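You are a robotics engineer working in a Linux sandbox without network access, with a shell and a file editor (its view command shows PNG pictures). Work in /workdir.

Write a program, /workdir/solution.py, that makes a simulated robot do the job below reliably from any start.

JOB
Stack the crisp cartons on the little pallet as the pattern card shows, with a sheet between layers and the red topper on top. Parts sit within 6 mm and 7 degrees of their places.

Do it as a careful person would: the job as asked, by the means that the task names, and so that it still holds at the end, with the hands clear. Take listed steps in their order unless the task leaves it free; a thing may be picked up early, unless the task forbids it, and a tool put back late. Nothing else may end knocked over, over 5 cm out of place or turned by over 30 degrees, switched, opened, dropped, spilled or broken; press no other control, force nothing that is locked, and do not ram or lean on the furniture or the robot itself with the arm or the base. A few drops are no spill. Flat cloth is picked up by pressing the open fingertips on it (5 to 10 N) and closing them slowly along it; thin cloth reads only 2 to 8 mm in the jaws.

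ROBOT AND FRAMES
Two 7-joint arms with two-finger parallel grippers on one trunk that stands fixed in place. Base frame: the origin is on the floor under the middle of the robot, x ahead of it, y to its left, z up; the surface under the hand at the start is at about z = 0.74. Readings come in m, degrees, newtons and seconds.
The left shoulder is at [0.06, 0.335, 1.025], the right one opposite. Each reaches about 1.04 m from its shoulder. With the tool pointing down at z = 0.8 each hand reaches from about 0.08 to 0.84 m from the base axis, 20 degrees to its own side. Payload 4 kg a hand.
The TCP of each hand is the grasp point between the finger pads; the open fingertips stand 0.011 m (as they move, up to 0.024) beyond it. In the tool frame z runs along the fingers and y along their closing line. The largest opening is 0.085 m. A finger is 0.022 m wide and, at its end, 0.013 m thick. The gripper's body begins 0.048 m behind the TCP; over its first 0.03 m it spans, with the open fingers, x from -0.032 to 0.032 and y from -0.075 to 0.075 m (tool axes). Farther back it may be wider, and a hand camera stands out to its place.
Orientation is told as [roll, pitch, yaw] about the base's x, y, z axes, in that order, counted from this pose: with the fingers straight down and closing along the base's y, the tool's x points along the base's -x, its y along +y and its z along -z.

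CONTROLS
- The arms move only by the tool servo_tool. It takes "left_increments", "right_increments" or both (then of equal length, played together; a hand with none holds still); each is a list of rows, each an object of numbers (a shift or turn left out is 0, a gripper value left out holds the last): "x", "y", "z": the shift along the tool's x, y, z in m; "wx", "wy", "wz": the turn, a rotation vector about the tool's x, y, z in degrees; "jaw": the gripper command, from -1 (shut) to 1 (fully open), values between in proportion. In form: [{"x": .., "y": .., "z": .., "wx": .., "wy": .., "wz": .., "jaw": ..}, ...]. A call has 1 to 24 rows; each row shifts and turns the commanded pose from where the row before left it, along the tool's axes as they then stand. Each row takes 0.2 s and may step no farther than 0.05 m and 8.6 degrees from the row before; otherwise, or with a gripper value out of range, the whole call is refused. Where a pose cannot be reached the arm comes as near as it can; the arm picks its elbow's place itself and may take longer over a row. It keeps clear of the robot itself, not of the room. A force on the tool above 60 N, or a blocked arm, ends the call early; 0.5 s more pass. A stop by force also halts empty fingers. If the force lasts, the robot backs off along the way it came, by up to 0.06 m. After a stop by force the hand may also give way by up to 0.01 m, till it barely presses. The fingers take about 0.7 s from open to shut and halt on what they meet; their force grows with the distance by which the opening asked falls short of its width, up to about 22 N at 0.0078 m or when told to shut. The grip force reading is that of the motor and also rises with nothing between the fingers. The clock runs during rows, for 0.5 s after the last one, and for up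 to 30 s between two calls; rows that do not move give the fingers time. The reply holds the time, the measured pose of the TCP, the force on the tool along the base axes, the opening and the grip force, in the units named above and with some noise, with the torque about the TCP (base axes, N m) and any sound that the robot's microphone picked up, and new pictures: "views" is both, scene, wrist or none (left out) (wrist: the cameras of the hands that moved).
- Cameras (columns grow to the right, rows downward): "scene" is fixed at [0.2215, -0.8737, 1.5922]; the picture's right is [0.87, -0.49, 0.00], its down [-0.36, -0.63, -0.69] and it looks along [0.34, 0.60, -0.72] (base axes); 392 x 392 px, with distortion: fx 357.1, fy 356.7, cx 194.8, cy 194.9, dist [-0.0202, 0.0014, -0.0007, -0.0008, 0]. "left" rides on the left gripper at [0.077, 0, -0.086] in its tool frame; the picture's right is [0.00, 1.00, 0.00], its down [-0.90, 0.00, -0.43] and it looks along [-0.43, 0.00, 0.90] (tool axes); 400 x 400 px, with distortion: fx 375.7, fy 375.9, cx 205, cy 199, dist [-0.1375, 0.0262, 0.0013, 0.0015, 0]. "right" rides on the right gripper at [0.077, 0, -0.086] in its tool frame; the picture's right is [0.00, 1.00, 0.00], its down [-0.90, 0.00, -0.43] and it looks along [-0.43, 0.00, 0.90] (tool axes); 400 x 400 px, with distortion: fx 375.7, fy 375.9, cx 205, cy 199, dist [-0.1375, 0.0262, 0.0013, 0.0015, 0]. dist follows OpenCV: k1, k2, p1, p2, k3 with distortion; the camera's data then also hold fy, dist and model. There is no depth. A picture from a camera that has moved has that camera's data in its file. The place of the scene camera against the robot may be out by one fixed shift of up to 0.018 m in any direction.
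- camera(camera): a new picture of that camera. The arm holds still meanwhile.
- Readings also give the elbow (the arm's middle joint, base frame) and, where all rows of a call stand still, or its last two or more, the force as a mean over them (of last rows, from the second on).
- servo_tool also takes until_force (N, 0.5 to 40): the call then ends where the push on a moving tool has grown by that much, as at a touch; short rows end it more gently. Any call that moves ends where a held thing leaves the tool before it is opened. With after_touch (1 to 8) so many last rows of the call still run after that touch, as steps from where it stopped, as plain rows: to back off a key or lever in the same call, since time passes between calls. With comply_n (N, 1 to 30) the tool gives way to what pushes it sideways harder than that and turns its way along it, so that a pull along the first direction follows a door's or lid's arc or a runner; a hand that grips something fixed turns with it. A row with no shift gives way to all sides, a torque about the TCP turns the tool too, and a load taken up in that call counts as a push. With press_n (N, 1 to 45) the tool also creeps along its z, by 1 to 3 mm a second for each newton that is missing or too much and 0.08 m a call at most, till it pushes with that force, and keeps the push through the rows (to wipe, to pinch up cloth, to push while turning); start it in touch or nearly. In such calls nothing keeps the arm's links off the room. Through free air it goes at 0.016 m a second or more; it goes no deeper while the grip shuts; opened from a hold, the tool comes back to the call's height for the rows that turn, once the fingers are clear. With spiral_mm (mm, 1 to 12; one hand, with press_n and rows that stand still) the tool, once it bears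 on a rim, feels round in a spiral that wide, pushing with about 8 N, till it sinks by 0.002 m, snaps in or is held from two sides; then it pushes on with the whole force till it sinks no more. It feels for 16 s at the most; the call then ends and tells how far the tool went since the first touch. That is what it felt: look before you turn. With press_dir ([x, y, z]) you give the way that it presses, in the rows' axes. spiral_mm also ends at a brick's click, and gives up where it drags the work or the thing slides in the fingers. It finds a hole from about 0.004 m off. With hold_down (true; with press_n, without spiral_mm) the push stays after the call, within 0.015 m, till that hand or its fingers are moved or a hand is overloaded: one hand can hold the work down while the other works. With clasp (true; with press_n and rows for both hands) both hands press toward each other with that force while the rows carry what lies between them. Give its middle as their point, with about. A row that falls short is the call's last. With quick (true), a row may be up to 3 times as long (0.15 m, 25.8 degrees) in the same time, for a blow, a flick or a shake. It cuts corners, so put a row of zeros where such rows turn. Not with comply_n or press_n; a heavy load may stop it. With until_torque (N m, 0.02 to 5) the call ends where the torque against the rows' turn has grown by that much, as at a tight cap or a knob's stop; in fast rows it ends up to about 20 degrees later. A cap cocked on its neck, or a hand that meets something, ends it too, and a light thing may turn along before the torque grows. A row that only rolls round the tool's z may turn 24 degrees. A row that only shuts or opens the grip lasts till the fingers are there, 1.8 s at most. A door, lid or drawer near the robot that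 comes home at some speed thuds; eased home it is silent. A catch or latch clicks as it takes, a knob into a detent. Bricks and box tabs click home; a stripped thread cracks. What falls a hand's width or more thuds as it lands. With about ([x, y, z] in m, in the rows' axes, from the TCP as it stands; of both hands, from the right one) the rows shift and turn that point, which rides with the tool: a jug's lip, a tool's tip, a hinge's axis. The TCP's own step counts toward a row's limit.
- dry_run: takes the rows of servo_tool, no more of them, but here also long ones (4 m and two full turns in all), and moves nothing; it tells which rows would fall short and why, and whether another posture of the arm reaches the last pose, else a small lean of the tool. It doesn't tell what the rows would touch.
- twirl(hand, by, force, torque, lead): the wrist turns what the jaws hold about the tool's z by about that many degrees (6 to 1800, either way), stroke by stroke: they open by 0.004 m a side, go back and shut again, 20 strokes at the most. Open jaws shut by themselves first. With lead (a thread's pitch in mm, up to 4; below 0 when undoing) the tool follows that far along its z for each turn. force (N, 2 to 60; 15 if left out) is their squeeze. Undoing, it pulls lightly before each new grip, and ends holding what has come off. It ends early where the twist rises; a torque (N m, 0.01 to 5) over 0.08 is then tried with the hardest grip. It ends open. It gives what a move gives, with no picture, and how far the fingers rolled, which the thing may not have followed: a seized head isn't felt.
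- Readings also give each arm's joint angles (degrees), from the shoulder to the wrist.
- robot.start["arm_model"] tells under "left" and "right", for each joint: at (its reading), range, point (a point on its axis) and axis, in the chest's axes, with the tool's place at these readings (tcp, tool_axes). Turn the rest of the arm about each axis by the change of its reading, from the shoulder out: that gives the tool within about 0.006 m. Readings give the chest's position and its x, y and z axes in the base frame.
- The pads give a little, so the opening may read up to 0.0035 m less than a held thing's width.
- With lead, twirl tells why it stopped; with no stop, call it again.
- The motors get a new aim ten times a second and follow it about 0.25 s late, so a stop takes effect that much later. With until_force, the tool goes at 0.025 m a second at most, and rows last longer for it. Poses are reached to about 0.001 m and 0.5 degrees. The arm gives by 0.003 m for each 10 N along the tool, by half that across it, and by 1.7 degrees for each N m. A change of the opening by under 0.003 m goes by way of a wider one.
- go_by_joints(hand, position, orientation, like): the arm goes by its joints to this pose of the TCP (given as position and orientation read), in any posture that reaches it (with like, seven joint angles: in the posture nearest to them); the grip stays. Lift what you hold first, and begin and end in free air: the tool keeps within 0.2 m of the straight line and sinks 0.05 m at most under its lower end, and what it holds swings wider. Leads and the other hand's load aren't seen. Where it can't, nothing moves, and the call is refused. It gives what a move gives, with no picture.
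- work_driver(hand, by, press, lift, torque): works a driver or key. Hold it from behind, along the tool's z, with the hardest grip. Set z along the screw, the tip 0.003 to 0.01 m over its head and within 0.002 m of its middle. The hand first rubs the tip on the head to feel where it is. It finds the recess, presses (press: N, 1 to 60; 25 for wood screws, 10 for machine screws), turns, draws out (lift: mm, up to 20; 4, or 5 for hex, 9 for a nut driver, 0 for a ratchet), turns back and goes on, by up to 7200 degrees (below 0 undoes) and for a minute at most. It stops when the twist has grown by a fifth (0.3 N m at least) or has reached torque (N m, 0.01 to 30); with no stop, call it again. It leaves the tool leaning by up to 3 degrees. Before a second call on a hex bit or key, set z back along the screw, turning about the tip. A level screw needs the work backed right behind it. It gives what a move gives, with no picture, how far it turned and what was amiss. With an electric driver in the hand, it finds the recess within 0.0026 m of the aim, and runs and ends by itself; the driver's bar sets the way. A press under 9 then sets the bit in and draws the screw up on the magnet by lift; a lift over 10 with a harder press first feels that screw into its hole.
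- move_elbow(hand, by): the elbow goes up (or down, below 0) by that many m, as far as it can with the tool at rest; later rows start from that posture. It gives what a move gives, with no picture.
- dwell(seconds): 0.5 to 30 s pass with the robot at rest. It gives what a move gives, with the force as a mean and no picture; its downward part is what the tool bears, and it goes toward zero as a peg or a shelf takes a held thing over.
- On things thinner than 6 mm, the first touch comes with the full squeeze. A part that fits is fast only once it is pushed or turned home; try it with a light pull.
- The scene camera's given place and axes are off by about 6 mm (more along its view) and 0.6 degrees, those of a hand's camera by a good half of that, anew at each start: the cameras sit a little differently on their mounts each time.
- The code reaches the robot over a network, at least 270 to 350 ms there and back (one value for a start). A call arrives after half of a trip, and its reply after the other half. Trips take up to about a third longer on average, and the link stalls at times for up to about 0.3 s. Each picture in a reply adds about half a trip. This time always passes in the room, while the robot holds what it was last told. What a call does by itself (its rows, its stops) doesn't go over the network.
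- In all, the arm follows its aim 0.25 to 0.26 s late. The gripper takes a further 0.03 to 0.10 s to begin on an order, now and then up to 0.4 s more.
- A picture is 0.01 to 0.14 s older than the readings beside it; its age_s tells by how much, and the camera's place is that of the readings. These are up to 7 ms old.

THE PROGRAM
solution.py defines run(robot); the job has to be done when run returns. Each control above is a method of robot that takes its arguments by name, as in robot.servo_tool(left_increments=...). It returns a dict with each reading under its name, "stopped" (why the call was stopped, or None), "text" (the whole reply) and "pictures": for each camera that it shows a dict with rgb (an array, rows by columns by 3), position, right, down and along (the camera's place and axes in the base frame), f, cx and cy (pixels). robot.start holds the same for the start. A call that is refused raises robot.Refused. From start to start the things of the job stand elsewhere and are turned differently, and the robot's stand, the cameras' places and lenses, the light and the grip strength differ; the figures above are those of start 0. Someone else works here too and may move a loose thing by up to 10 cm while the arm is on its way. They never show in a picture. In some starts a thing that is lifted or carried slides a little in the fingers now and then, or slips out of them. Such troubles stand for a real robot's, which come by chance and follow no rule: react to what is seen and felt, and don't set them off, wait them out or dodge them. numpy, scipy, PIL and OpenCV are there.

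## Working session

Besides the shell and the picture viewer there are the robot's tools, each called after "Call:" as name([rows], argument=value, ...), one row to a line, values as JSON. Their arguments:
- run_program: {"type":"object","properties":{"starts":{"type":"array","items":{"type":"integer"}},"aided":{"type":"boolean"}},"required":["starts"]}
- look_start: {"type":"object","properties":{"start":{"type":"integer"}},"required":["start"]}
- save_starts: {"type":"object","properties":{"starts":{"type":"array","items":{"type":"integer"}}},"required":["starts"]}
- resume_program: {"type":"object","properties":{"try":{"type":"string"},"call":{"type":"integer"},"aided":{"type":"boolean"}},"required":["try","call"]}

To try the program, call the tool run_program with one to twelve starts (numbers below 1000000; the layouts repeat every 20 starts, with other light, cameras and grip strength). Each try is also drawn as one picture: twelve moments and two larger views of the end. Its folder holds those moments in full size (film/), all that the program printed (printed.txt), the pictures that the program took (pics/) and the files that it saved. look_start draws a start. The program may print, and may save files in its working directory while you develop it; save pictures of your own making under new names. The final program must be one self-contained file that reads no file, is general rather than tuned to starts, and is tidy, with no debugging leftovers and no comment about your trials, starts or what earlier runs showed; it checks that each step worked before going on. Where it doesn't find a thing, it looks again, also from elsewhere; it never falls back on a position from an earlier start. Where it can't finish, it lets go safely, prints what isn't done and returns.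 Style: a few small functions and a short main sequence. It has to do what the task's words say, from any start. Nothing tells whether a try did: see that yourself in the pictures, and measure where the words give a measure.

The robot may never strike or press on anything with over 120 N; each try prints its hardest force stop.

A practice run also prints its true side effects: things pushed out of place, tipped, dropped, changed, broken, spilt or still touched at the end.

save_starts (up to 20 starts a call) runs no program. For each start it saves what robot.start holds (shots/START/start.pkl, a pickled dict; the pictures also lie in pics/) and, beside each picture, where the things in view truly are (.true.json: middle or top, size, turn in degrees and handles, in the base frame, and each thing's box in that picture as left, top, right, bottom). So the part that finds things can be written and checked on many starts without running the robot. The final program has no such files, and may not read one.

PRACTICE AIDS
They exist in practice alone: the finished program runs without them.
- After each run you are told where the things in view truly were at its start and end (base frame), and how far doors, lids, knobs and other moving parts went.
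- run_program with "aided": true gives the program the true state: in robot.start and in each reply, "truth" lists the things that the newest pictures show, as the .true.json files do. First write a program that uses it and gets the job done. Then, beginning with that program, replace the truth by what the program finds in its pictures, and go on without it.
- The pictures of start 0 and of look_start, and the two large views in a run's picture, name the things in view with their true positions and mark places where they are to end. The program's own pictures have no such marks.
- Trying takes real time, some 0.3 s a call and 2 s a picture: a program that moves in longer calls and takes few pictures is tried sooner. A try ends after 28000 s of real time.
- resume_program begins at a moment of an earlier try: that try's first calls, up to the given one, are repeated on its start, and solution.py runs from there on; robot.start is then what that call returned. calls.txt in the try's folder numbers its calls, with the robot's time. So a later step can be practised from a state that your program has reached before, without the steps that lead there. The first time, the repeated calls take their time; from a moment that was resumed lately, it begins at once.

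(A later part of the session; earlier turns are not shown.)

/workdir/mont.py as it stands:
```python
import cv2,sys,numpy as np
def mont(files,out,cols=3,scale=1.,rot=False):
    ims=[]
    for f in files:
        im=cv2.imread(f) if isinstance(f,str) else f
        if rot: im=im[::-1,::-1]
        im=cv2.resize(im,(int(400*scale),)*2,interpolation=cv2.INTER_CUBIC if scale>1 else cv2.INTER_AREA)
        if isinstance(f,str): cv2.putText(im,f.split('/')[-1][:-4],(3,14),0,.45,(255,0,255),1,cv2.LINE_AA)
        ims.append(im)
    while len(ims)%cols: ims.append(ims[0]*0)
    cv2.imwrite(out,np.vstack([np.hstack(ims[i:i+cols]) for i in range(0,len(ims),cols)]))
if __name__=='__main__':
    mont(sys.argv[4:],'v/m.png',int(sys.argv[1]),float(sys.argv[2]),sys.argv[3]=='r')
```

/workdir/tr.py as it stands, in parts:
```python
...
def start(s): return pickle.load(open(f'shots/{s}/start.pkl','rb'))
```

View /workdir/v/m.png

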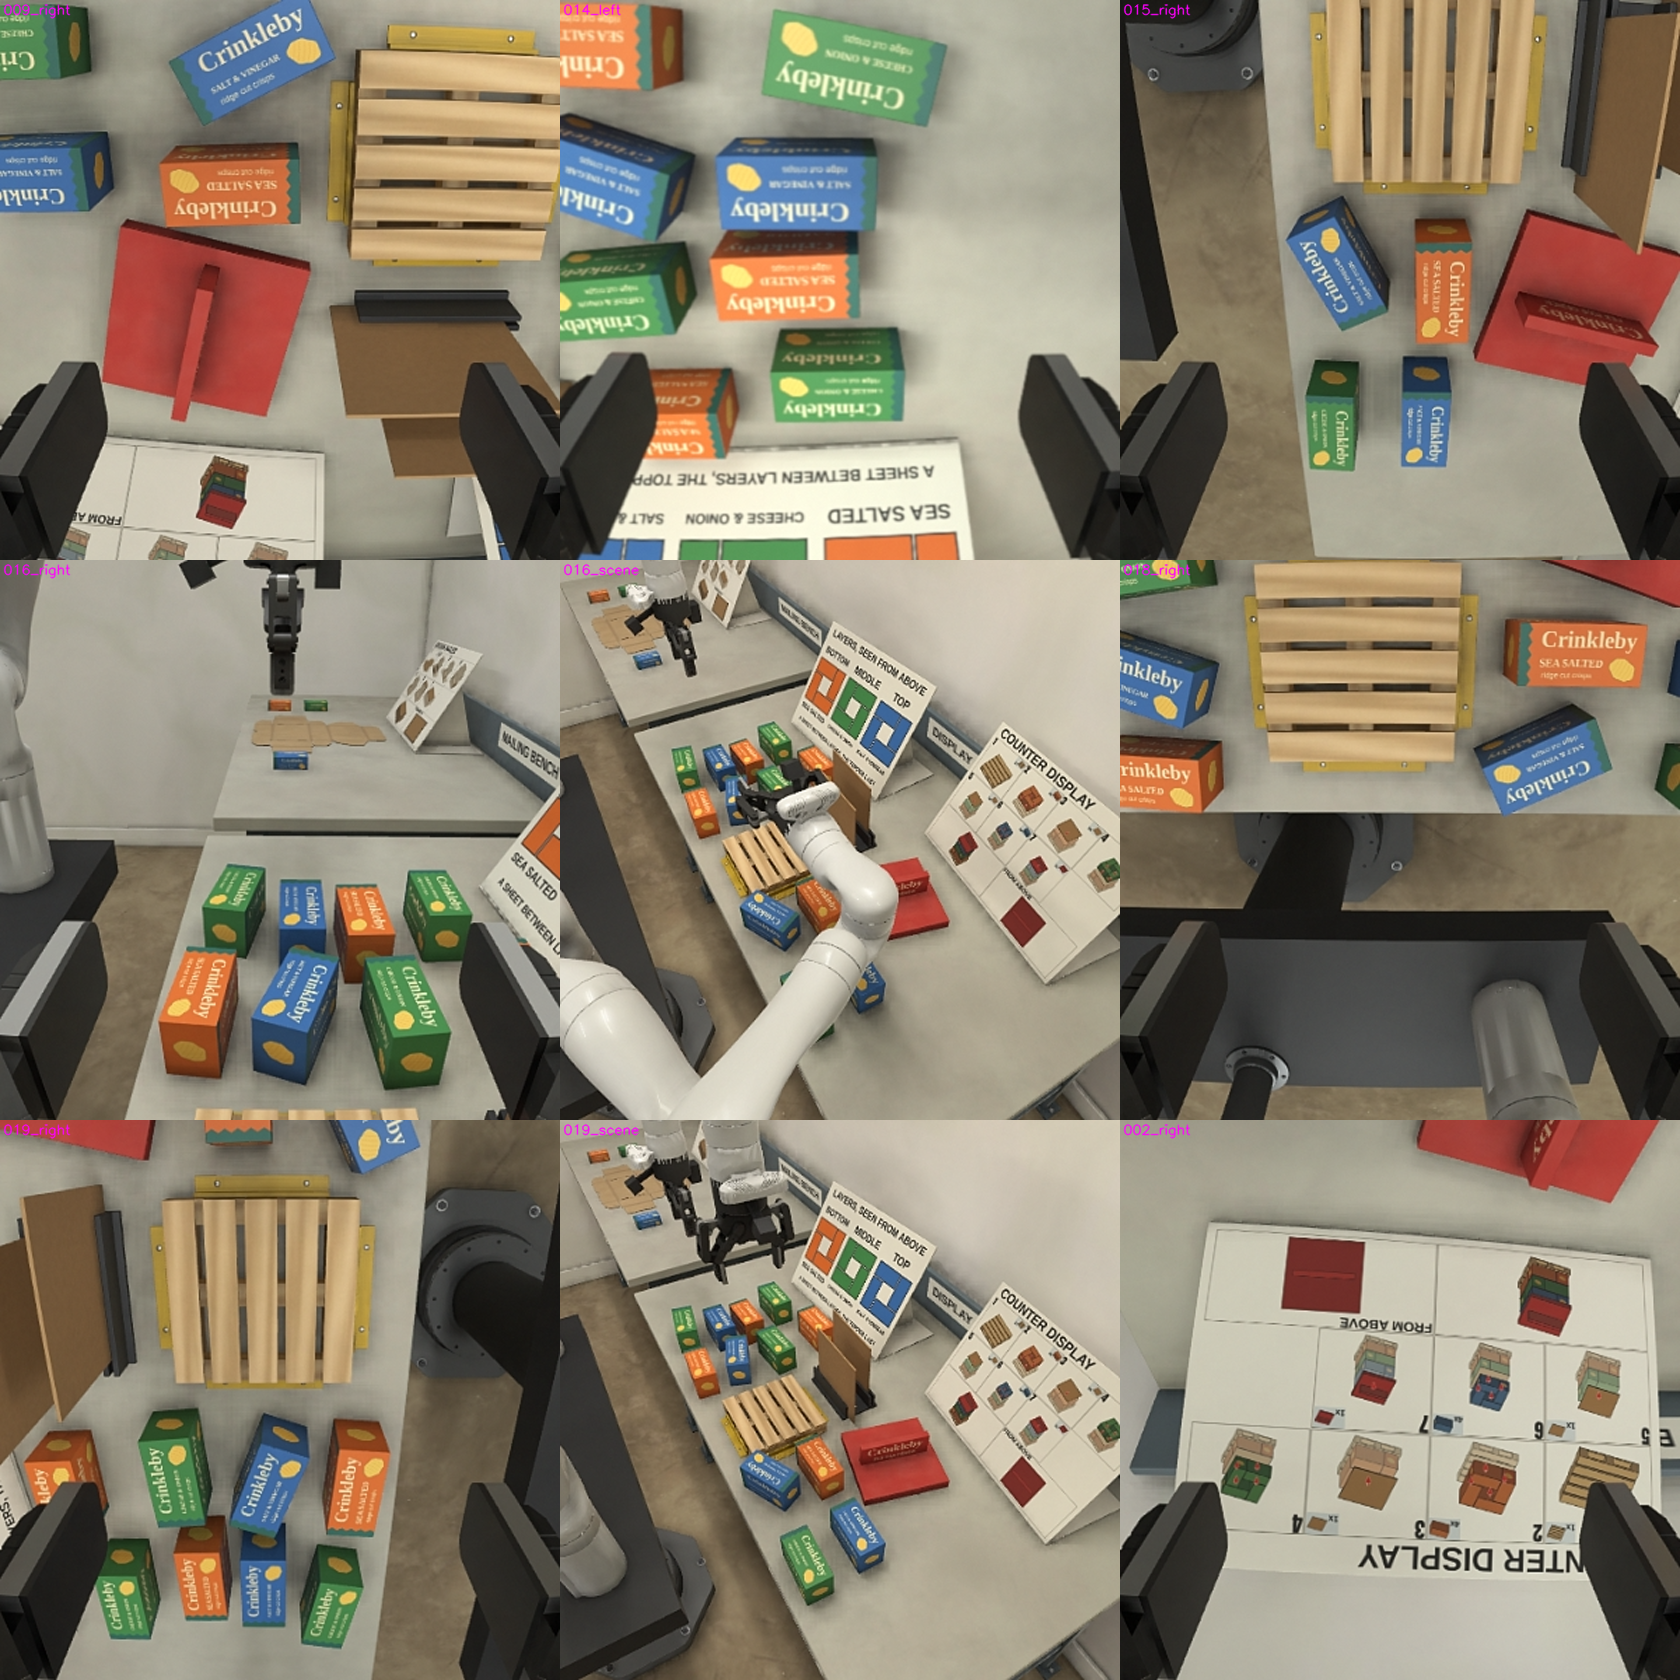

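View /workdir/v/g.png

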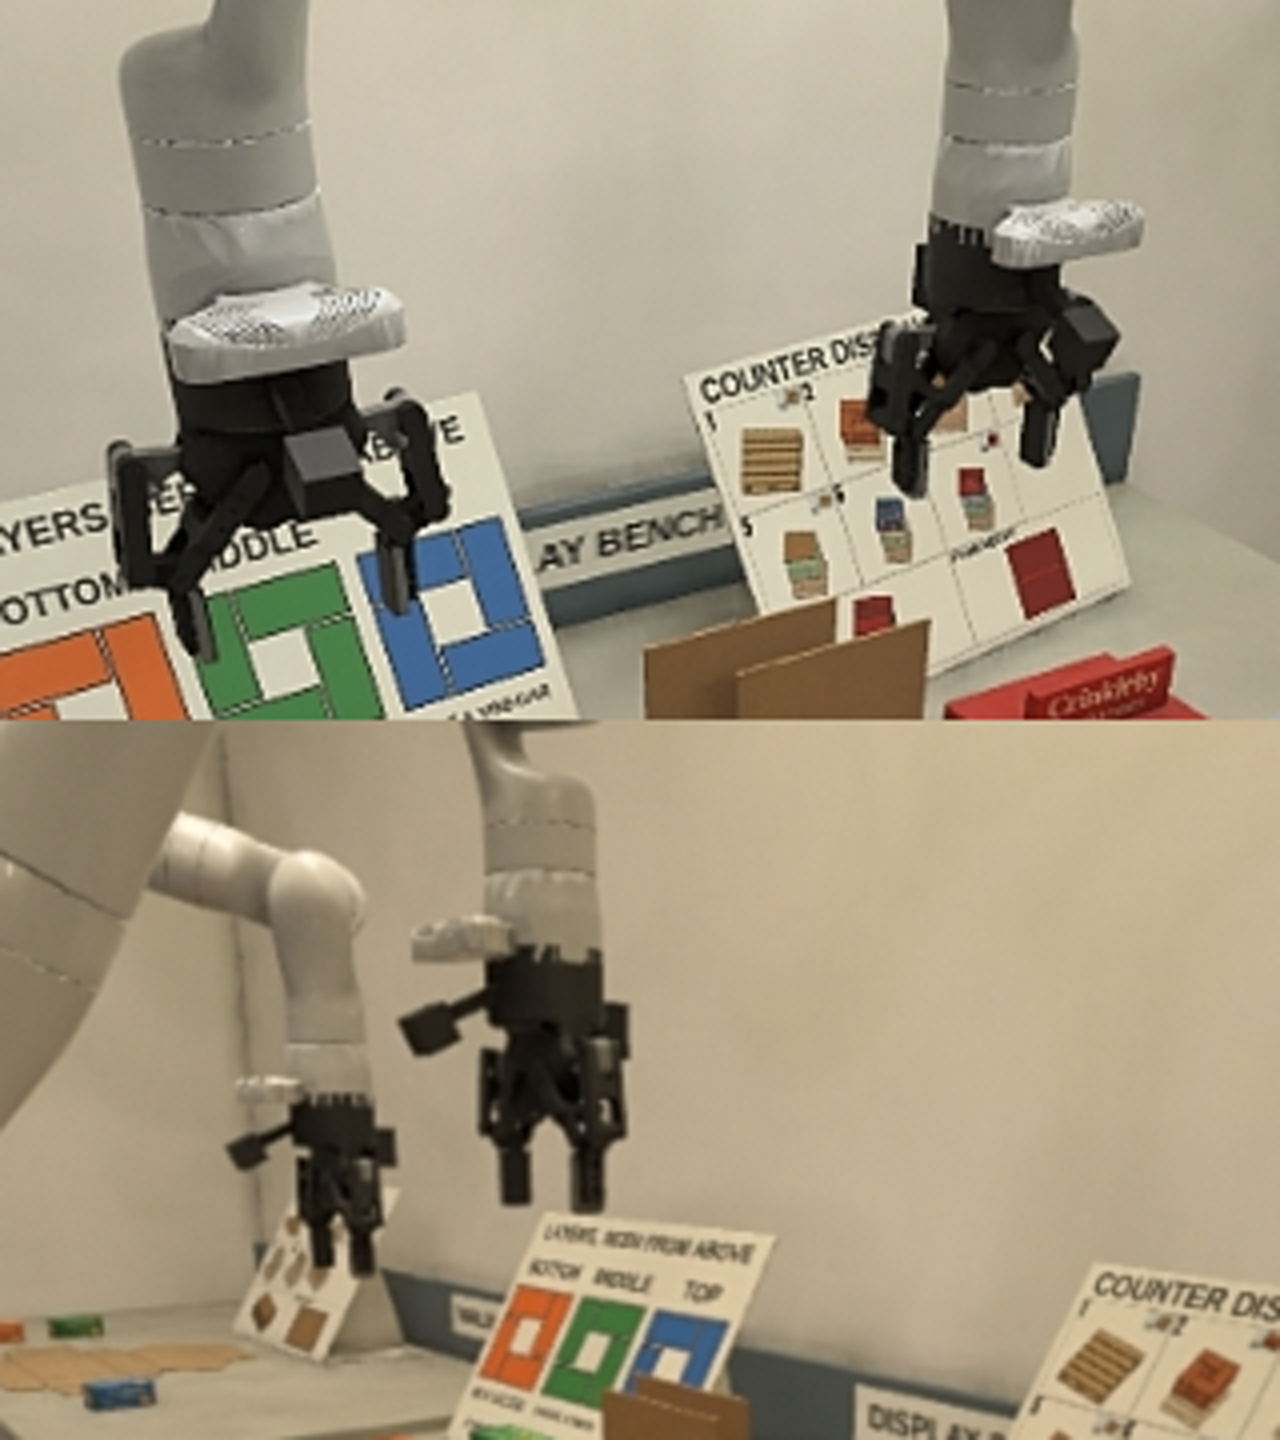

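```bash
cd /workdir; cat > mv.py <<'E'
import numpy as np, pickle, time
from scipy.spatial.transform import Rotation as Rot
DOWN=np.diag([-1.,1,-1])
def ori(r,p,y): return Rot.from_euler('xyz',[r,p,y],degrees=True).as_matrix()@DOWN
def rx(a): return Rot.from_euler('x',a,degrees=True).as_matrix()
class B:
    def __init__(s,robot):
        s.r=robot; s.last=robot.start; s.log=[]; s.cmd={h:s.pose(h) for h in ['left','right']}
    def pose(s,h): return np.array(s.last[h+'_position']),ori(*s.last[h+'_orientation'])
    def rows(s,h,p,R,jaw=None,step=.045,turn=8):
        p0,R0=s.cmd[h]; w=Rot.from_matrix(R0.T@R).as_rotvec(degrees=True)
        n=int(max(1,np.ceil(np.linalg.norm(p-p0)/step),np.ceil(np.linalg.norm(w)/turn)))
        out=[]
        for i in range(n):
            Ri=R0@Rot.from_rotvec(w*i/n,degrees=True).as_matrix()
            d=Ri.T@(p-p0)/n
            r=dict(zip(['x','y','z','wx','wy','wz'],map(float,[*d,*(w/n)])))
            if jaw is not None: r['jaw']=jaw
            out.append(r)
        return out
    def rep(s,h,tag):
        p,R=s.cmd[h]; p1,R1=s.pose(h)
        print(tag,h,np.round(p,4),'err',np.round((p1-p)*1e3,1),np.round(Rot.from_matrix(R1@R.T).as_rotvec(degrees=True),2),s.last['stopped'],s.last[h+'_joint angles'],s.last[h+'_grip_width'],s.last[h+'_gripper_force'],s.last[h+'_force'],s.last['clock'],[k for k in s.last if k not in s.r.start and 'joints allow' not in k])
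        s.log.append((tag,h,s.last))
    def go(s,h,p,R,jaw=None,views='none',tag='',step=.045,turn=8,still=0,**k):
        p=np.array(p,float); rows=s.rows(h,p,R,jaw,step,turn)+[{'x':0}]*still
        for i in range(0,len(rows),24):
            s.last=s.r.servo_tool(**{h+'_increments':rows[i:i+24]},views=views if i+24>=len(rows) else 'none',**k)
        s.cmd[h]=(p,R); s.rep(h,tag)
        if s.last['stopped']: s.cmd[h]=s.pose(h)
        return s.last
    def dwell(s,h,t=1):
        s.last=s.r.dwell(seconds=t); s.rep(h,'  dwell')
    def jaw(s,h,w,views='none'):
        return s.go(h,*s.cmd[h],jaw=float(np.clip(w/.085*2-1,-1,1)),views=views,tag='jaw %.3f'%w)
    def save(s): pickle.dump(s.log,open('log.pkl','wb'))
E
cat mv.py > solution.py; cat >> solution.py <<'E'
def run(robot):
    b=B(robot); h='right'
    b.go('left',[.3,.55,1.1],ori(0,0,90))
    b.go(h,[.486,-.341,.95],ori(0,0,-89)); b.dwell(h); b.dwell(h)
    b.go(h,[.486,-.341,.93],ori(0,0,-89)); b.dwell(h)
    b.go(h,[.486,-.341,.90],ori(0,0,-89),still=2); b.dwell(h)
    for w in [.07,.064,.06,.056,.04,.02,0,.062]: b.jaw(h,w,views='wrist' if w in (0,.062,.04) else 'none')
    b.go(h,[.486,-.341,.84],ori(0,0,-89),views='wrist')
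    b.go(h,[.486,-.341,.796],ori(0,0,-89),views='wrist',until_force=4); b.dwell(h)
    b.jaw(h,0,views='both')
    b.go(h,[.486,-.341,.86],ori(0,0,-89),views='both'); b.dwell(h,3)
    b.go(h,[.416,-.187,.86],ori(0,0,-90),views='wrist'); b.dwell(h)
    b.go(h,[.416,-.187,.81],ori(0,0,-90),until_force=3,step=.01); b.dwell(h); print(b.last['text'])
    b.go(h,*b.cmd[h],tag='zero'); b.dwell(h)
    b.jaw(h,.062,views='wrist')
    b.go(h,[.416,-.187,.98],ori(0,0,-90),views='both')
    print([t for t in b.last['truth'] if 'orange' in t['name']])
    b.jaw(h,.03)
    b.go(h,[.615,-.18,.98],ori(0,0,-90),views='wrist')
    b.go(h,[.615,-.18,.908],ori(0,0,-90),views='wrist',until_force=4)
    b.jaw(h,0,views='both')
    b.go(h,[.615,-.18,1.0],ori(0,0,-90),views='both',step=.02); b.dwell(h,3)
    print([t for t in b.last['truth'] if 'sheet' in t['name']])
    b.go(h,[.47,-.26,1.05],ori(0,0,-90),views='both')
    b.go(h,[.47,-.26,1.05],ori(0,0,-180),views='both')
    b.go(h,[.47,-.26,1.0],rx(68)@ori(0,0,-180),views='both')
    b.go(h,[.47,-.26,.91],rx(68)@ori(0,0,-180),views='both')
    print([t for t in b.last['truth'] if 'sheet' in t['name']])
    b.go(h,[.47,-.26,1.0],rx(68)@ori(0,0,-180),views='both')
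    b.save()
E
```

```text
(no output)
```

Call:
run_program(starts=[0], aided=true)

```text
start 0: the program ran to its end; ended at 83 s after 41 calls; force stops 0; side effects: dp salt broken; dp sheet is still touched; picture: runs/004_start0/film.png
truly, at the start (base frame, m): orange crisp carton middle [0.377, 0.033, 0.773], turned -95.0 degrees; orange crisp carton middle [0.486, -0.341, 0.773], turned -89.0 degrees; orange crisp carton middle [0.542, 0.16, 0.773], turned -88.0 degrees; orange crisp carton middle [0.683, 0.047, 0.773], turned -87.0 degrees; tier sheet middle [0.615, -0.18, 0.825], turned -90.0 degrees; green crisp carton middle [0.395, 0.206, 0.773], turned -101.0 degrees; green crisp carton middle [0.561, 0.021, 0.773], turned -85.0 degrees; green crisp carton middle [0.373, -0.51, 0.773], turned -92.0 degrees; green crisp carton middle [0.638, 0.196, 0.773], turned -89.0 degrees; tier sheet middle [0.675, -0.14, 0.825], turned -90.0 degrees; blue crisp carton middle [0.466, 0.03, 0.773], turned -110.0 degrees; blue crisp carton middle [0.391, -0.324, 0.773], turned 116.0 degrees; blue crisp carton middle [0.473, 0.17, 0.773], turned -90.0 degrees; blue crisp carton middle [0.474, -0.504, 0.773], turned -91.0 degrees; display topper middle [0.633, -0.383, 0.775], turned -15.0 degrees; display pallet middle [0.47, -0.16, 0.756], turned -90.0 degrees
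truly, at the end (base frame, m): orange crisp carton middle [0.377, 0.033, 0.773], turned -95.0 degrees; orange crisp carton middle [0.416, -0.187, 0.805], turned -90.0 degrees; orange crisp carton middle [0.542, 0.16, 0.773], turned -88.0 degrees; orange crisp carton middle [0.683, 0.047, 0.773], turned -87.0 degrees; tier sheet middle [0.469, -0.182, 0.97], turned 180.0 degrees; green crisp carton middle [0.395, 0.206, 0.773], turned -101.0 degrees; green crisp carton middle [0.561, 0.021, 0.773], turned -85.0 degrees; green crisp carton middle [0.373, -0.51, 0.773], turned -92.0 degrees; green crisp carton middle [0.638, 0.196, 0.773], turned -89.0 degrees; tier sheet middle [0.675, -0.14, 0.825], turned -90.0 degrees; blue crisp carton middle [0.466, 0.03, 0.773], turned -110.0 degrees; blue crisp carton middle [0.391, -0.324, 0.773], turned 116.0 degrees; blue crisp carton middle [0.473, 0.17, 0.773], turned -90.0 degrees; blue crisp carton middle [0.474, -0.504, 0.773], turned -91.0 degrees; display topper middle [0.633, -0.383, 0.775], turned -15.0 degrees; display pallet middle [0.47, -0.16, 0.756], turned -90.0 degrees
, 'centre': [0.683, 0.047, 0.773], 'size': [0.104, 0.05, 0.066], 'yaw': -87.0, 'tilt': 0, 'foot_top_z': [0.74, 0.806]}]
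jaw 0.030 right [ 0.416 -0.187  0.98 ] err [-0.2  1.1 -1.9] [ 0.  -0.2  0.1] None [4.2, 15.9, -22.5, 102.5, 6.9, 62.8, 61.0] 0.0301 0.0 [-0.3, -0.4, 0.1] 56.7 ['left_mean force', 'right_mean force']
 right [ 0.615 -0.18   0.98 ] err [ 3.5  2.8 -2. ] [-0.   0.2  0.1] None [6.7, 41.6, -18.4, 60.1, 12.2, 80.2, 67.3] 0.0301 0.0 [0.7, -0.1, 0.1] 58.7 []
 right [ 0.615 -0.18   0.908] err [ 2.2  1.  -0.4] [-0.   0.1 -0. ] None [6.2, 44.3, -17.9, 68.5, 13.2, 69.3, 66.1] 0.0301 0.0 [-0.7, -0.5, 0.3] 62.6 []
jaw 0.000 right [ 0.615 -0.18   0.908] err [ 2.   1.  -0.4] [-0.   0.2 -0. ] None [6.1, 44.3, -17.9, 68.4, 13.2, 69.4, 66.1] 0.0028 17.1 [-0.6, 0.5, 1.0] 64.2 ['left_mean force', 'right_mean force']
 right [ 0.615 -0.18   1.   ] err [ 1.3  0.1 -0.9] [-0.   0.1 -0. ] None [6.5, 40.5, -18.6, 58.2, 12.0, 83.0, 67.7] 0.0028 17.7 [0.1, 0.1, -0.2] 66.4 []
  dwell right [ 0.615 -0.18   1.   ] err [ 1.5  0.  -1.2] [0. 0. 0.] None [6.5, 40.5, -18.6, 58.3, 12.0, 82.9, 67.7] 0.0028 17.0 [0.2, 0.1, -0.1] 70.5 ['left_mean force', 'right_mean force']
[{'name': 'tier sheet', 'centre': [0.616, -0.181, 0.916], 'size': [0.158, 0.158, 0.003], 'yaw': -90.0, 'tilt': 90, 'foot_top_z': [0.837, 0.995]}, {'name': 'tier sheet', 'centre': [0.675, -0.14, 0.825], 'size': [0.158, 0.158, 0.003], 'yaw': -90.0, 'tilt': 90, 'foot_top_z': [0.746, 0.904]}]
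 right [ 0.47 -0.26  1.05] err [ 0.6  0.6 -0.9] [0. 0. 0.] None [-6.1, 16.7, -21.2, 87.4, 6.1, 77.1, 74.4] 0.0028 17.8 [0.4, 0.2, -0.7] 72.3 []
 right [ 0.47 -0.26  1.05] err [ 0.8 -0.8 -0.1] [ 0.2  0.1 -0. ] None [4.9, 15.5, -5.6, 87.7, 1.3, 77.0, -10.6] 0.0028 16.8 [-0.1, -0.3, 0.6] 75.9 []
 right [ 0.47 -0.26  1.  ] err [ 1.3  0.6 -0.3] [ 0.  -0.1  0. ] None [-35.7, 39.2, -11.7, 101.0, -51.1, 84.5, 51.3] 0.0028 16.9 [-0.2, 0.2, 0.7] 78.9 []
 right [ 0.47 -0.26  0.91] err [ 1.3  2.7 -0.1] [-0.1 -0.1 -0. ] None [-35.0, 49.4, -11.2, 103.0, -51.1, 76.6, 60.7] 0.0028 17.8 [-0.4, 0.8, -0.9] 80.5 []
[{'name': 'tier sheet', 'centre': [0.47, -0.181, 0.879], 'size': [0.158, 0.158, 0.003], 'yaw': -180.0, 'tilt': 22, 'foot_top_z': [0.847, 0.91]}, {'name': 'tier sheet', 'centre': [0.675, -0.14, 0.825], 'size': [0.158, 0.158, 0.003], 'yaw': -90.0, 'tilt': 90, 'foot_top_z': [0.746, 0.904]}]
 right [ 0.47 -0.26  1.  ] err [-0.5  1.7  1.5] [ 0.  0. -0.] None [-35.9, 38.8, -12.2, 101.4, -51.1, 84.3, 51.0] 0.0028 17.1 [-0.7, 0.3, 0.0] 82.1 []
```

```bash
cd /workdir; cut -c1-230 runs/004_start0/printed.txt | head -66| grep -v "^left_\|^chest"; ls runs/004_start0/pics/*.png | xargs -n1 basename | tr '\n' ' '
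```

```text
 left [0.3  0.55 1.1 ] err [ 0.6 -1.3  2.3] [-0.2 -0.2 -0.1] None [-44.5, 1.8, -1.8, 94.4, -0.2, 83.9, 132.8] 0.0855 0.0 [0.8, -0.3, 0.0] 3.1 []
 right [ 0.486 -0.341  0.95 ] err [-1.2  0.  -1.8] [-0.   0.2  0.1] None [-15.8, 23.1, -19.7, 98.2, 8.7, 60.4, 84.4] 0.0852 0.0 [1.3, 0.3, -0.2] 6.3 []
  dwell right [ 0.486 -0.341  0.95 ] err [-0.3 -0.1 -1.8] [-0.1  0.1 -0.2] None [-15.7, 23.1, -19.6, 98.1, 8.7, 60.4, 84.0] 0.0852 0.1 [0.0, -0.2, 0.2] 8.2 ['left_mean force', 'right_mean force']
  dwell right [ 0.486 -0.341  0.95 ] err [-0.3 -0.1 -1.7] [-0.1  0.1 -0.2] None [-15.7, 23.1, -19.6, 98.1, 8.7, 60.4, 84.0] 0.0852 0.1 [0.7, 0.0, -0.6] 10.1 ['left_mean force', 'right_mean force']
 right [ 0.486 -0.341  0.93 ] err [ 0.2 -0.3 -1.7] [-0.1  0.1 -0.2] None [-15.4, 24.6, -19.2, 100.0, 9.5, 57.1, 83.4] 0.0852 0.0 [-0.5, -0.2, -1.0] 11.1 []
  dwell right [ 0.486 -0.341  0.93 ] err [ 0.1 -0.3 -1.6] [-0.1  0.1 -0.2] None [-15.4, 24.6, -19.2, 100.0, 9.5, 57.1, 83.4] 0.0852 0.1 [-1.3, 0.6, -0.5] 12.9 ['left_mean force', 'right_mean force']
 right [ 0.486 -0.341  0.9  ] err [-0.3  0.2 -2.1] [-0.   0.1 -0.2] None [-14.8, 27.0, -18.6, 102.8, 10.7, 52.0, 82.3] 0.0852 0.1 [-0.1, 0.6, -0.2] 14.4 ['left_mean force', 'right_mean force']
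  dwell right [ 0.486 -0.341  0.9  ] err [-0.4  0.2 -2. ] [-0.1  0.1 -0.2] None [-14.8, 27.0, -18.6, 102.8, 10.7, 52.0, 82.3] 0.0852 0.1 [0.3, -0.1, -0.5] 16.2 ['left_mean force', 'right_mean force']
jaw 0.070 right [ 0.486 -0.341  0.9  ] err [-0.3  0.2 -1.9] [-0.1  0.1 -0.2] None [-14.8, 27.0, -18.6, 102.8, 10.7, 52.0, 82.3] 0.07 0.1 [0.1, -0.1, -0.1] 17.4 ['left_mean force', 'right_mean force']
jaw 0.064 right [ 0.486 -0.341  0.9  ] err [-0.3  0.2 -1.9] [-0.1  0.1 -0.2] None [-14.8, 27.0, -18.6, 102.8, 10.7, 52.0, 82.3] 0.0641 0.1 [0.4, 0.6, -0.7] 18.7 ['left_mean force', 'right_mean force']
jaw 0.060 right [ 0.486 -0.341  0.9  ] err [-0.3  0.2 -1.9] [-0.1  0.1 -0.2] None [-14.8, 27.0, -18.6, 102.8, 10.7, 52.0, 82.3] 0.0597 0.1 [-0.3, 0.6, 0.3] 19.7 ['left_mean force', 'right_mean force']
jaw 0.056 right [ 0.486 -0.341  0.9  ] err [-0.4  0.2 -1.9] [-0.1  0.1 -0.2] None [-14.8, 27.0, -18.6, 102.8, 10.7, 52.0, 82.3] 0.0559 0.0 [0.3, 0.3, -1.0] 21.2 ['left_mean force', 'right_mean force']
jaw 0.040 right [ 0.486 -0.341  0.9  ] err [-0.3  0.2 -1.9] [-0.1  0.1 -0.2] None [-14.8, 27.0, -18.6, 102.8, 10.7, 52.0, 82.3] 0.0399 0.0 [-0.1, 0.0, 0.0] 22.5 ['left_mean force', 'right_mean force']
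jaw 0.020 right [ 0.486 -0.341  0.9  ] err [-0.3  0.2 -1.9] [-0.1  0.1 -0.2] None [-14.8, 27.0, -18.6, 102.8, 10.6, 52.0, 82.3] 0.0204 0.0 [0.5, -0.4, -0.4] 24.1 ['left_mean force', 'right_mean force']
jaw 0.000 right [ 0.486 -0.341  0.9  ] err [-0.3  0.2 -1.9] [-0.1  0.1 -0.2] None [-14.8, 27.0, -18.6, 102.8, 10.6, 52.0, 82.3] 0.0 16.8 [-0.3, -0.3, 0.0] 25.5 ['left_mean force', 'right_mean force']
jaw 0.062 right [ 0.486 -0.341  0.9  ] err [-0.3  0.2 -1.9] [-0.1  0.1 -0.2] None [-14.8, 27.0, -18.6, 102.8, 10.7, 52.0, 82.3] 0.0622 0.0 [-0.2, -0.6, 0.0] 27.3 ['left_mean force', 'right_mean force']
 right [ 0.486 -0.341  0.84 ] err [-0.7 -0.7 -0.4] [-0.1  0.2 -0.2] None [-13.4, 32.7, -16.8, 106.8, 13.4, 42.6, 80.0] 0.0622 0.1 [0.3, 0.6, -0.9] 28.8 []
 right [ 0.486 -0.341  0.796] err [-1.8  0.1 -0.2] [-0.1  0.1 -0.2] None [-11.9, 37.3, -14.8, 109.1, 15.6, 35.6, 78.0] 0.0622 0.1 [0.7, -0.2, 0.5] 31.5 []
  dwell right [ 0.486 -0.341  0.796] err [-1.5  0.1  0.3] [-0.1  0.1 -0.2] None [-11.9, 37.3, -14.9, 109.1, 15.6, 35.6, 78.0] 0.0622 0.0 [-0.4, -0.2, 0.8] 33.5 ['left_mean force', 'right_mean force']
jaw 0.000 right [ 0.486 -0.341  0.796] err [-1.4  0.   1.2] [-0.1  0.1 -0.2] None [-11.9, 37.2, -14.9, 109.1, 15.5, 35.8, 78.0] 0.0452 18.3 [-0.8, -0.7, 3.5] 35.3 ['left_mean force', 'right_mean force', 'heard']
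 right [ 0.486 -0.341  0.86 ] err [-0.2  0.5 -0.6] [-0.   0.1 -0.3] None [-14.1, 30.7, -17.9, 105.6, 12.7, 45.8, 80.3] 0.045 17.3 [0.7, -0.7, -1.1] 36.9 []
  dwell right [ 0.486 -0.341  0.86 ] err [ 0.1  0.6 -0.7] [-0.1  0.1 -0.2] None [-14.0, 30.7, -17.9, 105.6, 12.8, 45.8, 80.3] 0.045 18.0 [0.0, -0.2, -0.6] 41.0 ['left_mean force', 'right_mean force']
 right [ 0.416 -0.187  0.86 ] err [ 1.  -2.7  0.8] [0.1 0.2 0.1] None [7.0, 26.5, -19.1, 113.4, 12.3, 42.2, 56.7] 0.045 18.3 [-0.5, -0.4, -0.5] 42.7 []
  dwell right [ 0.416 -0.187  0.86 ] err [ 1.  -2.8 -0.2] [0.2 0.2 0.1] None [6.9, 26.6, -19.1, 113.4, 12.2, 42.1, 56.8] 0.045 18.1 [1.4, -0.2, -0.5] 44.7 ['left_mean force', 'right_mean force']
 right [ 0.416 -0.187  0.81 ] err [-0.2 -0.1 19.3] [ 0.  -0.1  0.1] stopped in row 4 (right hand): the force on the tool changed by as much as was asked; the commanded pose now lies on the row's line, as far along as the tool got 
  dwell right [ 0.4158 -0.1871  0.8293] err [0.2 0.  0. ] [ 0.  -0.1 -0. ] None [9.1, 29.9, -17.3, 115.6, 14.6, 36.4, 54.0] 0.045 17.7 [-0.4, -0.4, 0.2] 49.0 ['left_mean force', 'right_mean force']
clock: 49.0
right_position: [0.416, -0.1871, 0.8293]
right_orientation: [0.2, 0.0, -89.9]
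right_force: [-0.4, -0.4, 0.2]
right_mean force: [-0.24, 0.09, 0.29]
right_ft_torque: [0.01, -0.01, 0.03]
right_grip_width: 0.045
right_gripper_force: 17.7
right_joint angles: [9.1, 29.9, -17.3, 115.6, 14.6, 36.4, 54.0]
right_elbow: [0.266, -0.3012, 1.3887]
zero right [ 0.4158 -0.1871  0.8293] err [0.2 0.  0. ] [ 0.  -0.1 -0. ] None [9.1, 29.9, -17.3, 115.6, 14.7, 36.4, 54.0] 0.045 18.0 [-0.5, 0.0, -0.2] 50.1 ['left_mean force', 'right_mean force']
  dwell right [ 0.4158 -0.1871  0.8293] err [0.2 0.  0. ] [ 0.  -0.1 -0. ] None [9.1, 29.9, -17.3, 115.6, 14.7, 36.4, 54.0] 0.045 17.5 [0.8, 0.8, 0.6] 51.9 ['left_mean force', 'right_mean force']
jaw 0.062 right [ 0.4158 -0.1871  0.8293] err [0.2 0.  0. ] [ 0.  -0.1 -0. ] None [9.1, 29.9, -17.3, 115.6, 14.7, 36.4, 54.0] 0.0622 0.1 [-0.8, -1.1, 0.2] 53.2 ['left_mean force', 'right_mean force']
 right [ 0.416 -0.187  0.98 ] err [-0.3  1.  -1.5] [ 0.  -0.3  0.1] None [4.2, 15.7, -22.5, 102.7, 6.8, 62.6, 61.1] 0.0622 0.1 [-1.5, -0.4, -0.2] 55.0 []
[{'name': 'orange crisp carton', 'centre': [0.377, 0.033, 0.773], 'size': [0.104, 0.05, 0.066], 'yaw': -95.0, 'tilt': 0, 'foot_top_z': [0.74, 0.806]}, {'name': 'orange crisp carton', 'centre': [0.416, -0.187, 0.805], 'size': [0.10
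jaw 0.030 right [ 0.416 -0.187  0.98 ] err [-0.2  1.1 -1.9] [ 0.  -0.2  0.1] None [4.2, 15.9, -22.5, 102.5, 6.9, 62.8, 61.0] 0.0301 0.0 [-0.3, -0.4, 0.1] 56.7 ['left_mean force', 'right_mean force']
 right [ 0.615 -0.18   0.98 ] err [ 3.5  2.8 -2. ] [-0.   0.2  0.1] None [6.7, 41.6, -18.4, 60.1, 12.2, 80.2, 67.3] 0.0301 0.0 [0.7, -0.1, 0.1] 58.7 []
 right [ 0.615 -0.18   0.908] err [ 2.2  1.  -0.4] [-0.   0.1 -0. ] None [6.2, 44.3, -17.9, 68.5, 13.2, 69.3, 66.1] 0.0301 0.0 [-0.7, -0.5, 0.3] 62.6 []
jaw 0.000 right [ 0.615 -0.18   0.908] err [ 2.   1.  -0.4] [-0.   0.2 -0. ] None [6.1, 44.3, -17.9, 68.4, 13.2, 69.4, 66.1] 0.0028 17.1 [-0.6, 0.5, 1.0] 64.2 ['left_mean force', 'right_mean force']
 right [ 0.615 -0.18   1.   ] err [ 1.3  0.1 -0.9] [-0.   0.1 -0. ] None [6.5, 40.5, -18.6, 58.2, 12.0, 83.0, 67.7] 0.0028 17.7 [0.1, 0.1, -0.2] 66.4 []
  dwell right [ 0.615 -0.18   1.   ] err [ 1.5  0.  -1.2] [0. 0. 0.] None [6.5, 40.5, -18.6, 58.3, 12.0, 82.9, 67.7] 0.0028 17.0 [0.2, 0.1, -0.1] 70.5 ['left_mean force', 'right_mean force']
[{'name': 'tier sheet', 'centre': [0.616, -0.181, 0.916], 'size': [0.158, 0.158, 0.003], 'yaw': -90.0, 'tilt': 90, 'foot_top_z': [0.837, 0.995]}, {'name': 'tier sheet', 'centre': [0.675, -0.14, 0.825], 'size': [0.158, 0.158, 0.003
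 right [ 0.47 -0.26  1.05] err [ 0.6  0.6 -0.9] [0. 0. 0.] None [-6.1, 16.7, -21.2, 87.4, 6.1, 77.1, 74.4] 0.0028 17.8 [0.4, 0.2, -0.7] 72.3 []
 right [ 0.47 -0.26  1.05] err [ 0.8 -0.8 -0.1] [ 0.2  0.1 -0. ] None [4.9, 15.5, -5.6, 87.7, 1.3, 77.0, -10.6] 0.0028 16.8 [-0.1, -0.3, 0.6] 75.9 []
 right [ 0.47 -0.26  1.  ] err [ 1.3  0.6 -0.3] [ 0.  -0.1  0. ] None [-35.7, 39.2, -11.7, 101.0, -51.1, 84.5, 51.3] 0.0028 16.9 [-0.2, 0.2, 0.7] 78.9 []
 right [ 0.47 -0.26  0.91] err [ 1.3  2.7 -0.1] [-0.1 -0.1 -0. ] None [-35.0, 49.4, -11.2, 103.0, -51.1, 76.6, 60.7] 0.0028 17.8 [-0.4, 0.8, -0.9] 80.5 []
[{'name': 'tier sheet', 'centre': [0.47, -0.181, 0.879], 'size': [0.158, 0.158, 0.003], 'yaw': -180.0, 'tilt': 22, 'foot_top_z': [0.847, 0.91]}, {'name': 'tier sheet', 'centre': [0.675, -0.14, 0.825], 'size': [0.158, 0.158, 0.003]
 right [ 0.47 -0.26  1.  ] err [-0.5  1.7  1.5] [ 0.  0. -0.] None [-35.9, 38.8, -12.2, 101.4, -51.1, 84.3, 51.0] 0.0028 17.1 [-0.7, 0.3, 0.0] 82.1 []
000_left.png 000_right.png 000_scene.png 016_right.png 019_right.png 020_right.png 021_right.png 022_right.png 025_right.png 025_scene.png 026_right.png 026_scene.png 028_right.png 036_right.png 037_right.png 037_scene.png 039_right.png 040_right.png 042_right.png 042_scene.png 043_right.png 043_scene.png 045_right.png 045_scene.png 046_right.png 046_scene.png 047_right.png 047_scene.png 048_right.png 048_scene.png 049_right.png 049_scene.png 
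```

```bash
cd /workdir; python3 -c "
import pickle
L=pickle.load(open('runs/004_start0/log.pkl','rb'))
for t,h,r in L:
    if 'heard' in r: print(r['heard']); print([x for x in r['truth'] if 'orange' in x['name']])
"; P=runs/004_start0/pics; python3 mont.py 4 1 n $P/016_right.png $P/019_right.png $P/021_right.png $P/022_right.png $P/025_right.png $P/026_right.png $P/028_right.png $P/036_right.png $P/037_right.png $P/039_right.png $P/042_right.png $P/043_right.png $P/046_right.png $P/048_right.png $P/048_scene.png $P/026_scene.png
```

```text
crack
[{'name': 'orange crisp carton', 'centre': [0.377, 0.033, 0.773], 'size': [0.104, 0.05, 0.066], 'yaw': -95.0, 'tilt': 0, 'foot_top_z': [0.74, 0.806]}, {'name': 'orange crisp carton', 'centre': [0.485, -0.341, 0.773], 'size': [0.104, 0.05, 0.066], 'yaw': -89.0, 'tilt': 0, 'foot_top_z': [0.74, 0.806]}, {'name': 'orange crisp carton', 'centre': [0.542, 0.16, 0.773], 'size': [0.104, 0.05, 0.066], 'yaw': -88.0, 'tilt': 0, 'foot_top_z': [0.74, 0.806]}, {'name': 'orange crisp carton', 'centre': [0.683, 0.047, 0.773], 'size': [0.104, 0.05, 0.066], 'yaw': -87.0, 'tilt': 0, 'foot_top_z': [0.74, 0.806]}]
```

View /workdir/v/m.png

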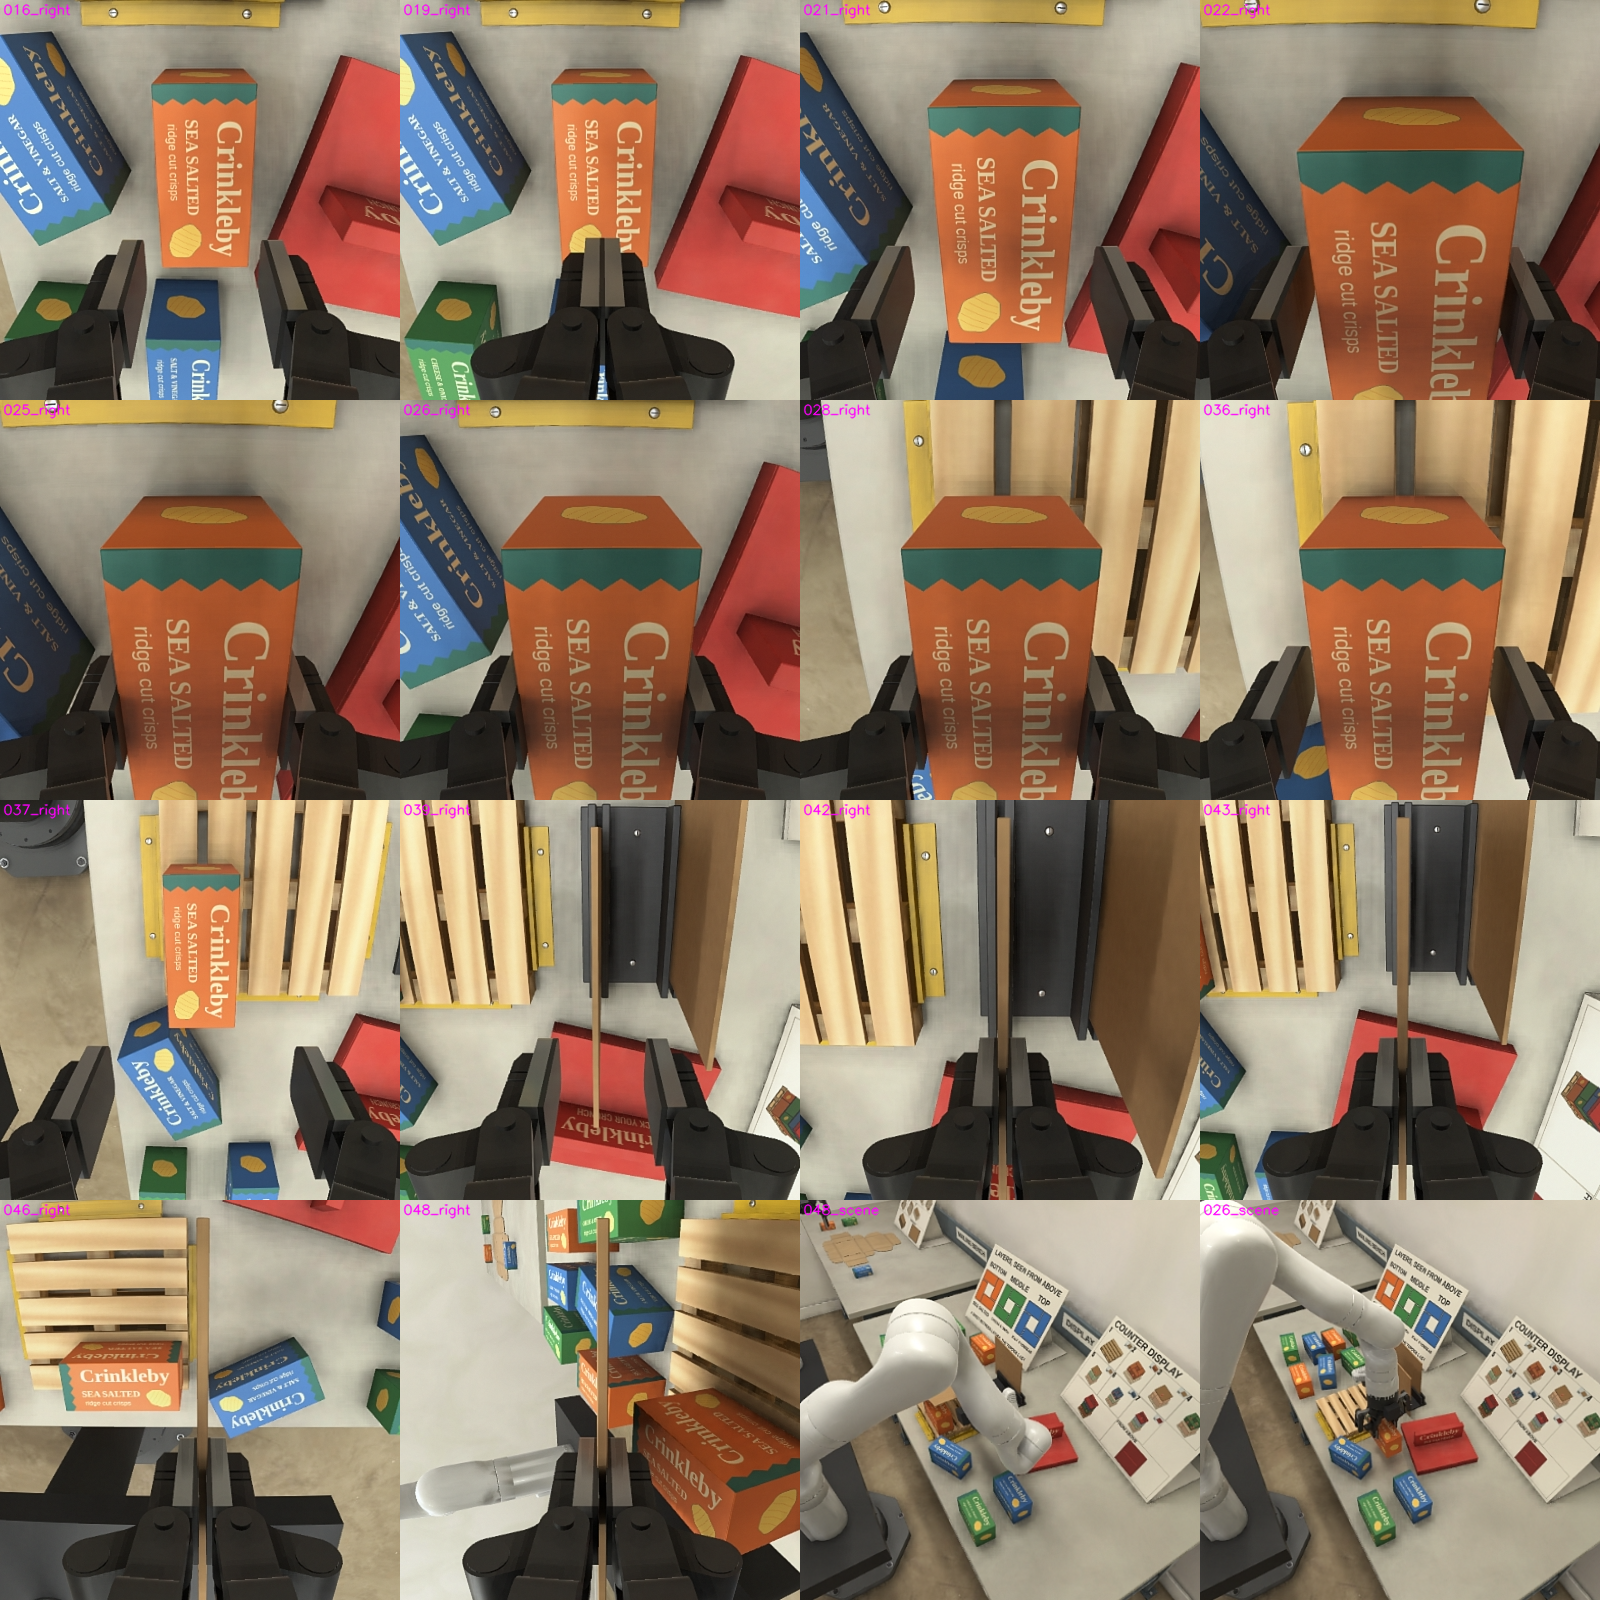

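```bash
cd /workdir; cat mv.py > solution.py; cat >> solution.py <<'E'
def run(robot):
    b=B(robot); h='right'
    b.rep=lambda h,tag: b.log.append((tag,h,b.last))
    b.go('left',[.3,.55,1.1],ori(0,0,90),views='both')
    def find(near):
        return min([t for t in b.last['truth'] if 'carton' in t['name']],key=lambda t:np.linalg.norm(np.array(t['centre'][:2])-near))
    pal=[t for t in robot.start['truth'] if 'pallet' in t['name']][0]['centre']
    near=np.array(pal[:2])+[.02,-.18]
    b.go(h,[*near,.95],ori(0,0,-90),jaw=.5,views='wrist')
    for w in [.049,.048,.047,.046,.045,.044,.043,.042]:
        t=find(near); near=np.array(t['centre'][:2]); yaw=t['yaw']%180-180
        a=np.radians(yaw); g=near+.018*np.array([np.cos(a),np.sin(a)])
        b.go(h,[*g,.84],ori(0,0,yaw))
        b.go(h,[*g,.796],ori(0,0,yaw),step=.02)
        r=b.jaw(h,w); f=[r[h+'_gripper_force']]; wd=r[h+'_grip_width']; heard=r.get('heard')
        r=b.go(h,[*g,.85],ori(0,0,yaw)); f.append(r[h+'_gripper_force'])
        b.go(h,[*(g+[.09,0]),.90],ori(0,0,yaw+20)); 
        b.go(h,[*g,.85],ori(0,0,yaw),views='wrist'); t=find(near)
        b.dwell(h,3); r=b.last; f.append(r[h+'_gripper_force'])
        print(w,wd,r[h+'_grip_width'],f,heard,r[h+'_mean force'],t['centre'],t['tilt'],t['foot_top_z'],r[h+'_position'])
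        b.go(h,[*g,.792],ori(0,0,yaw),until_force=3,step=.02)
        b.jaw(h,.062)
        b.go(h,[*g,.84],ori(0,0,yaw),views='wrist')
        if heard: break
    b.save()
E
```

```text
(no output)
```

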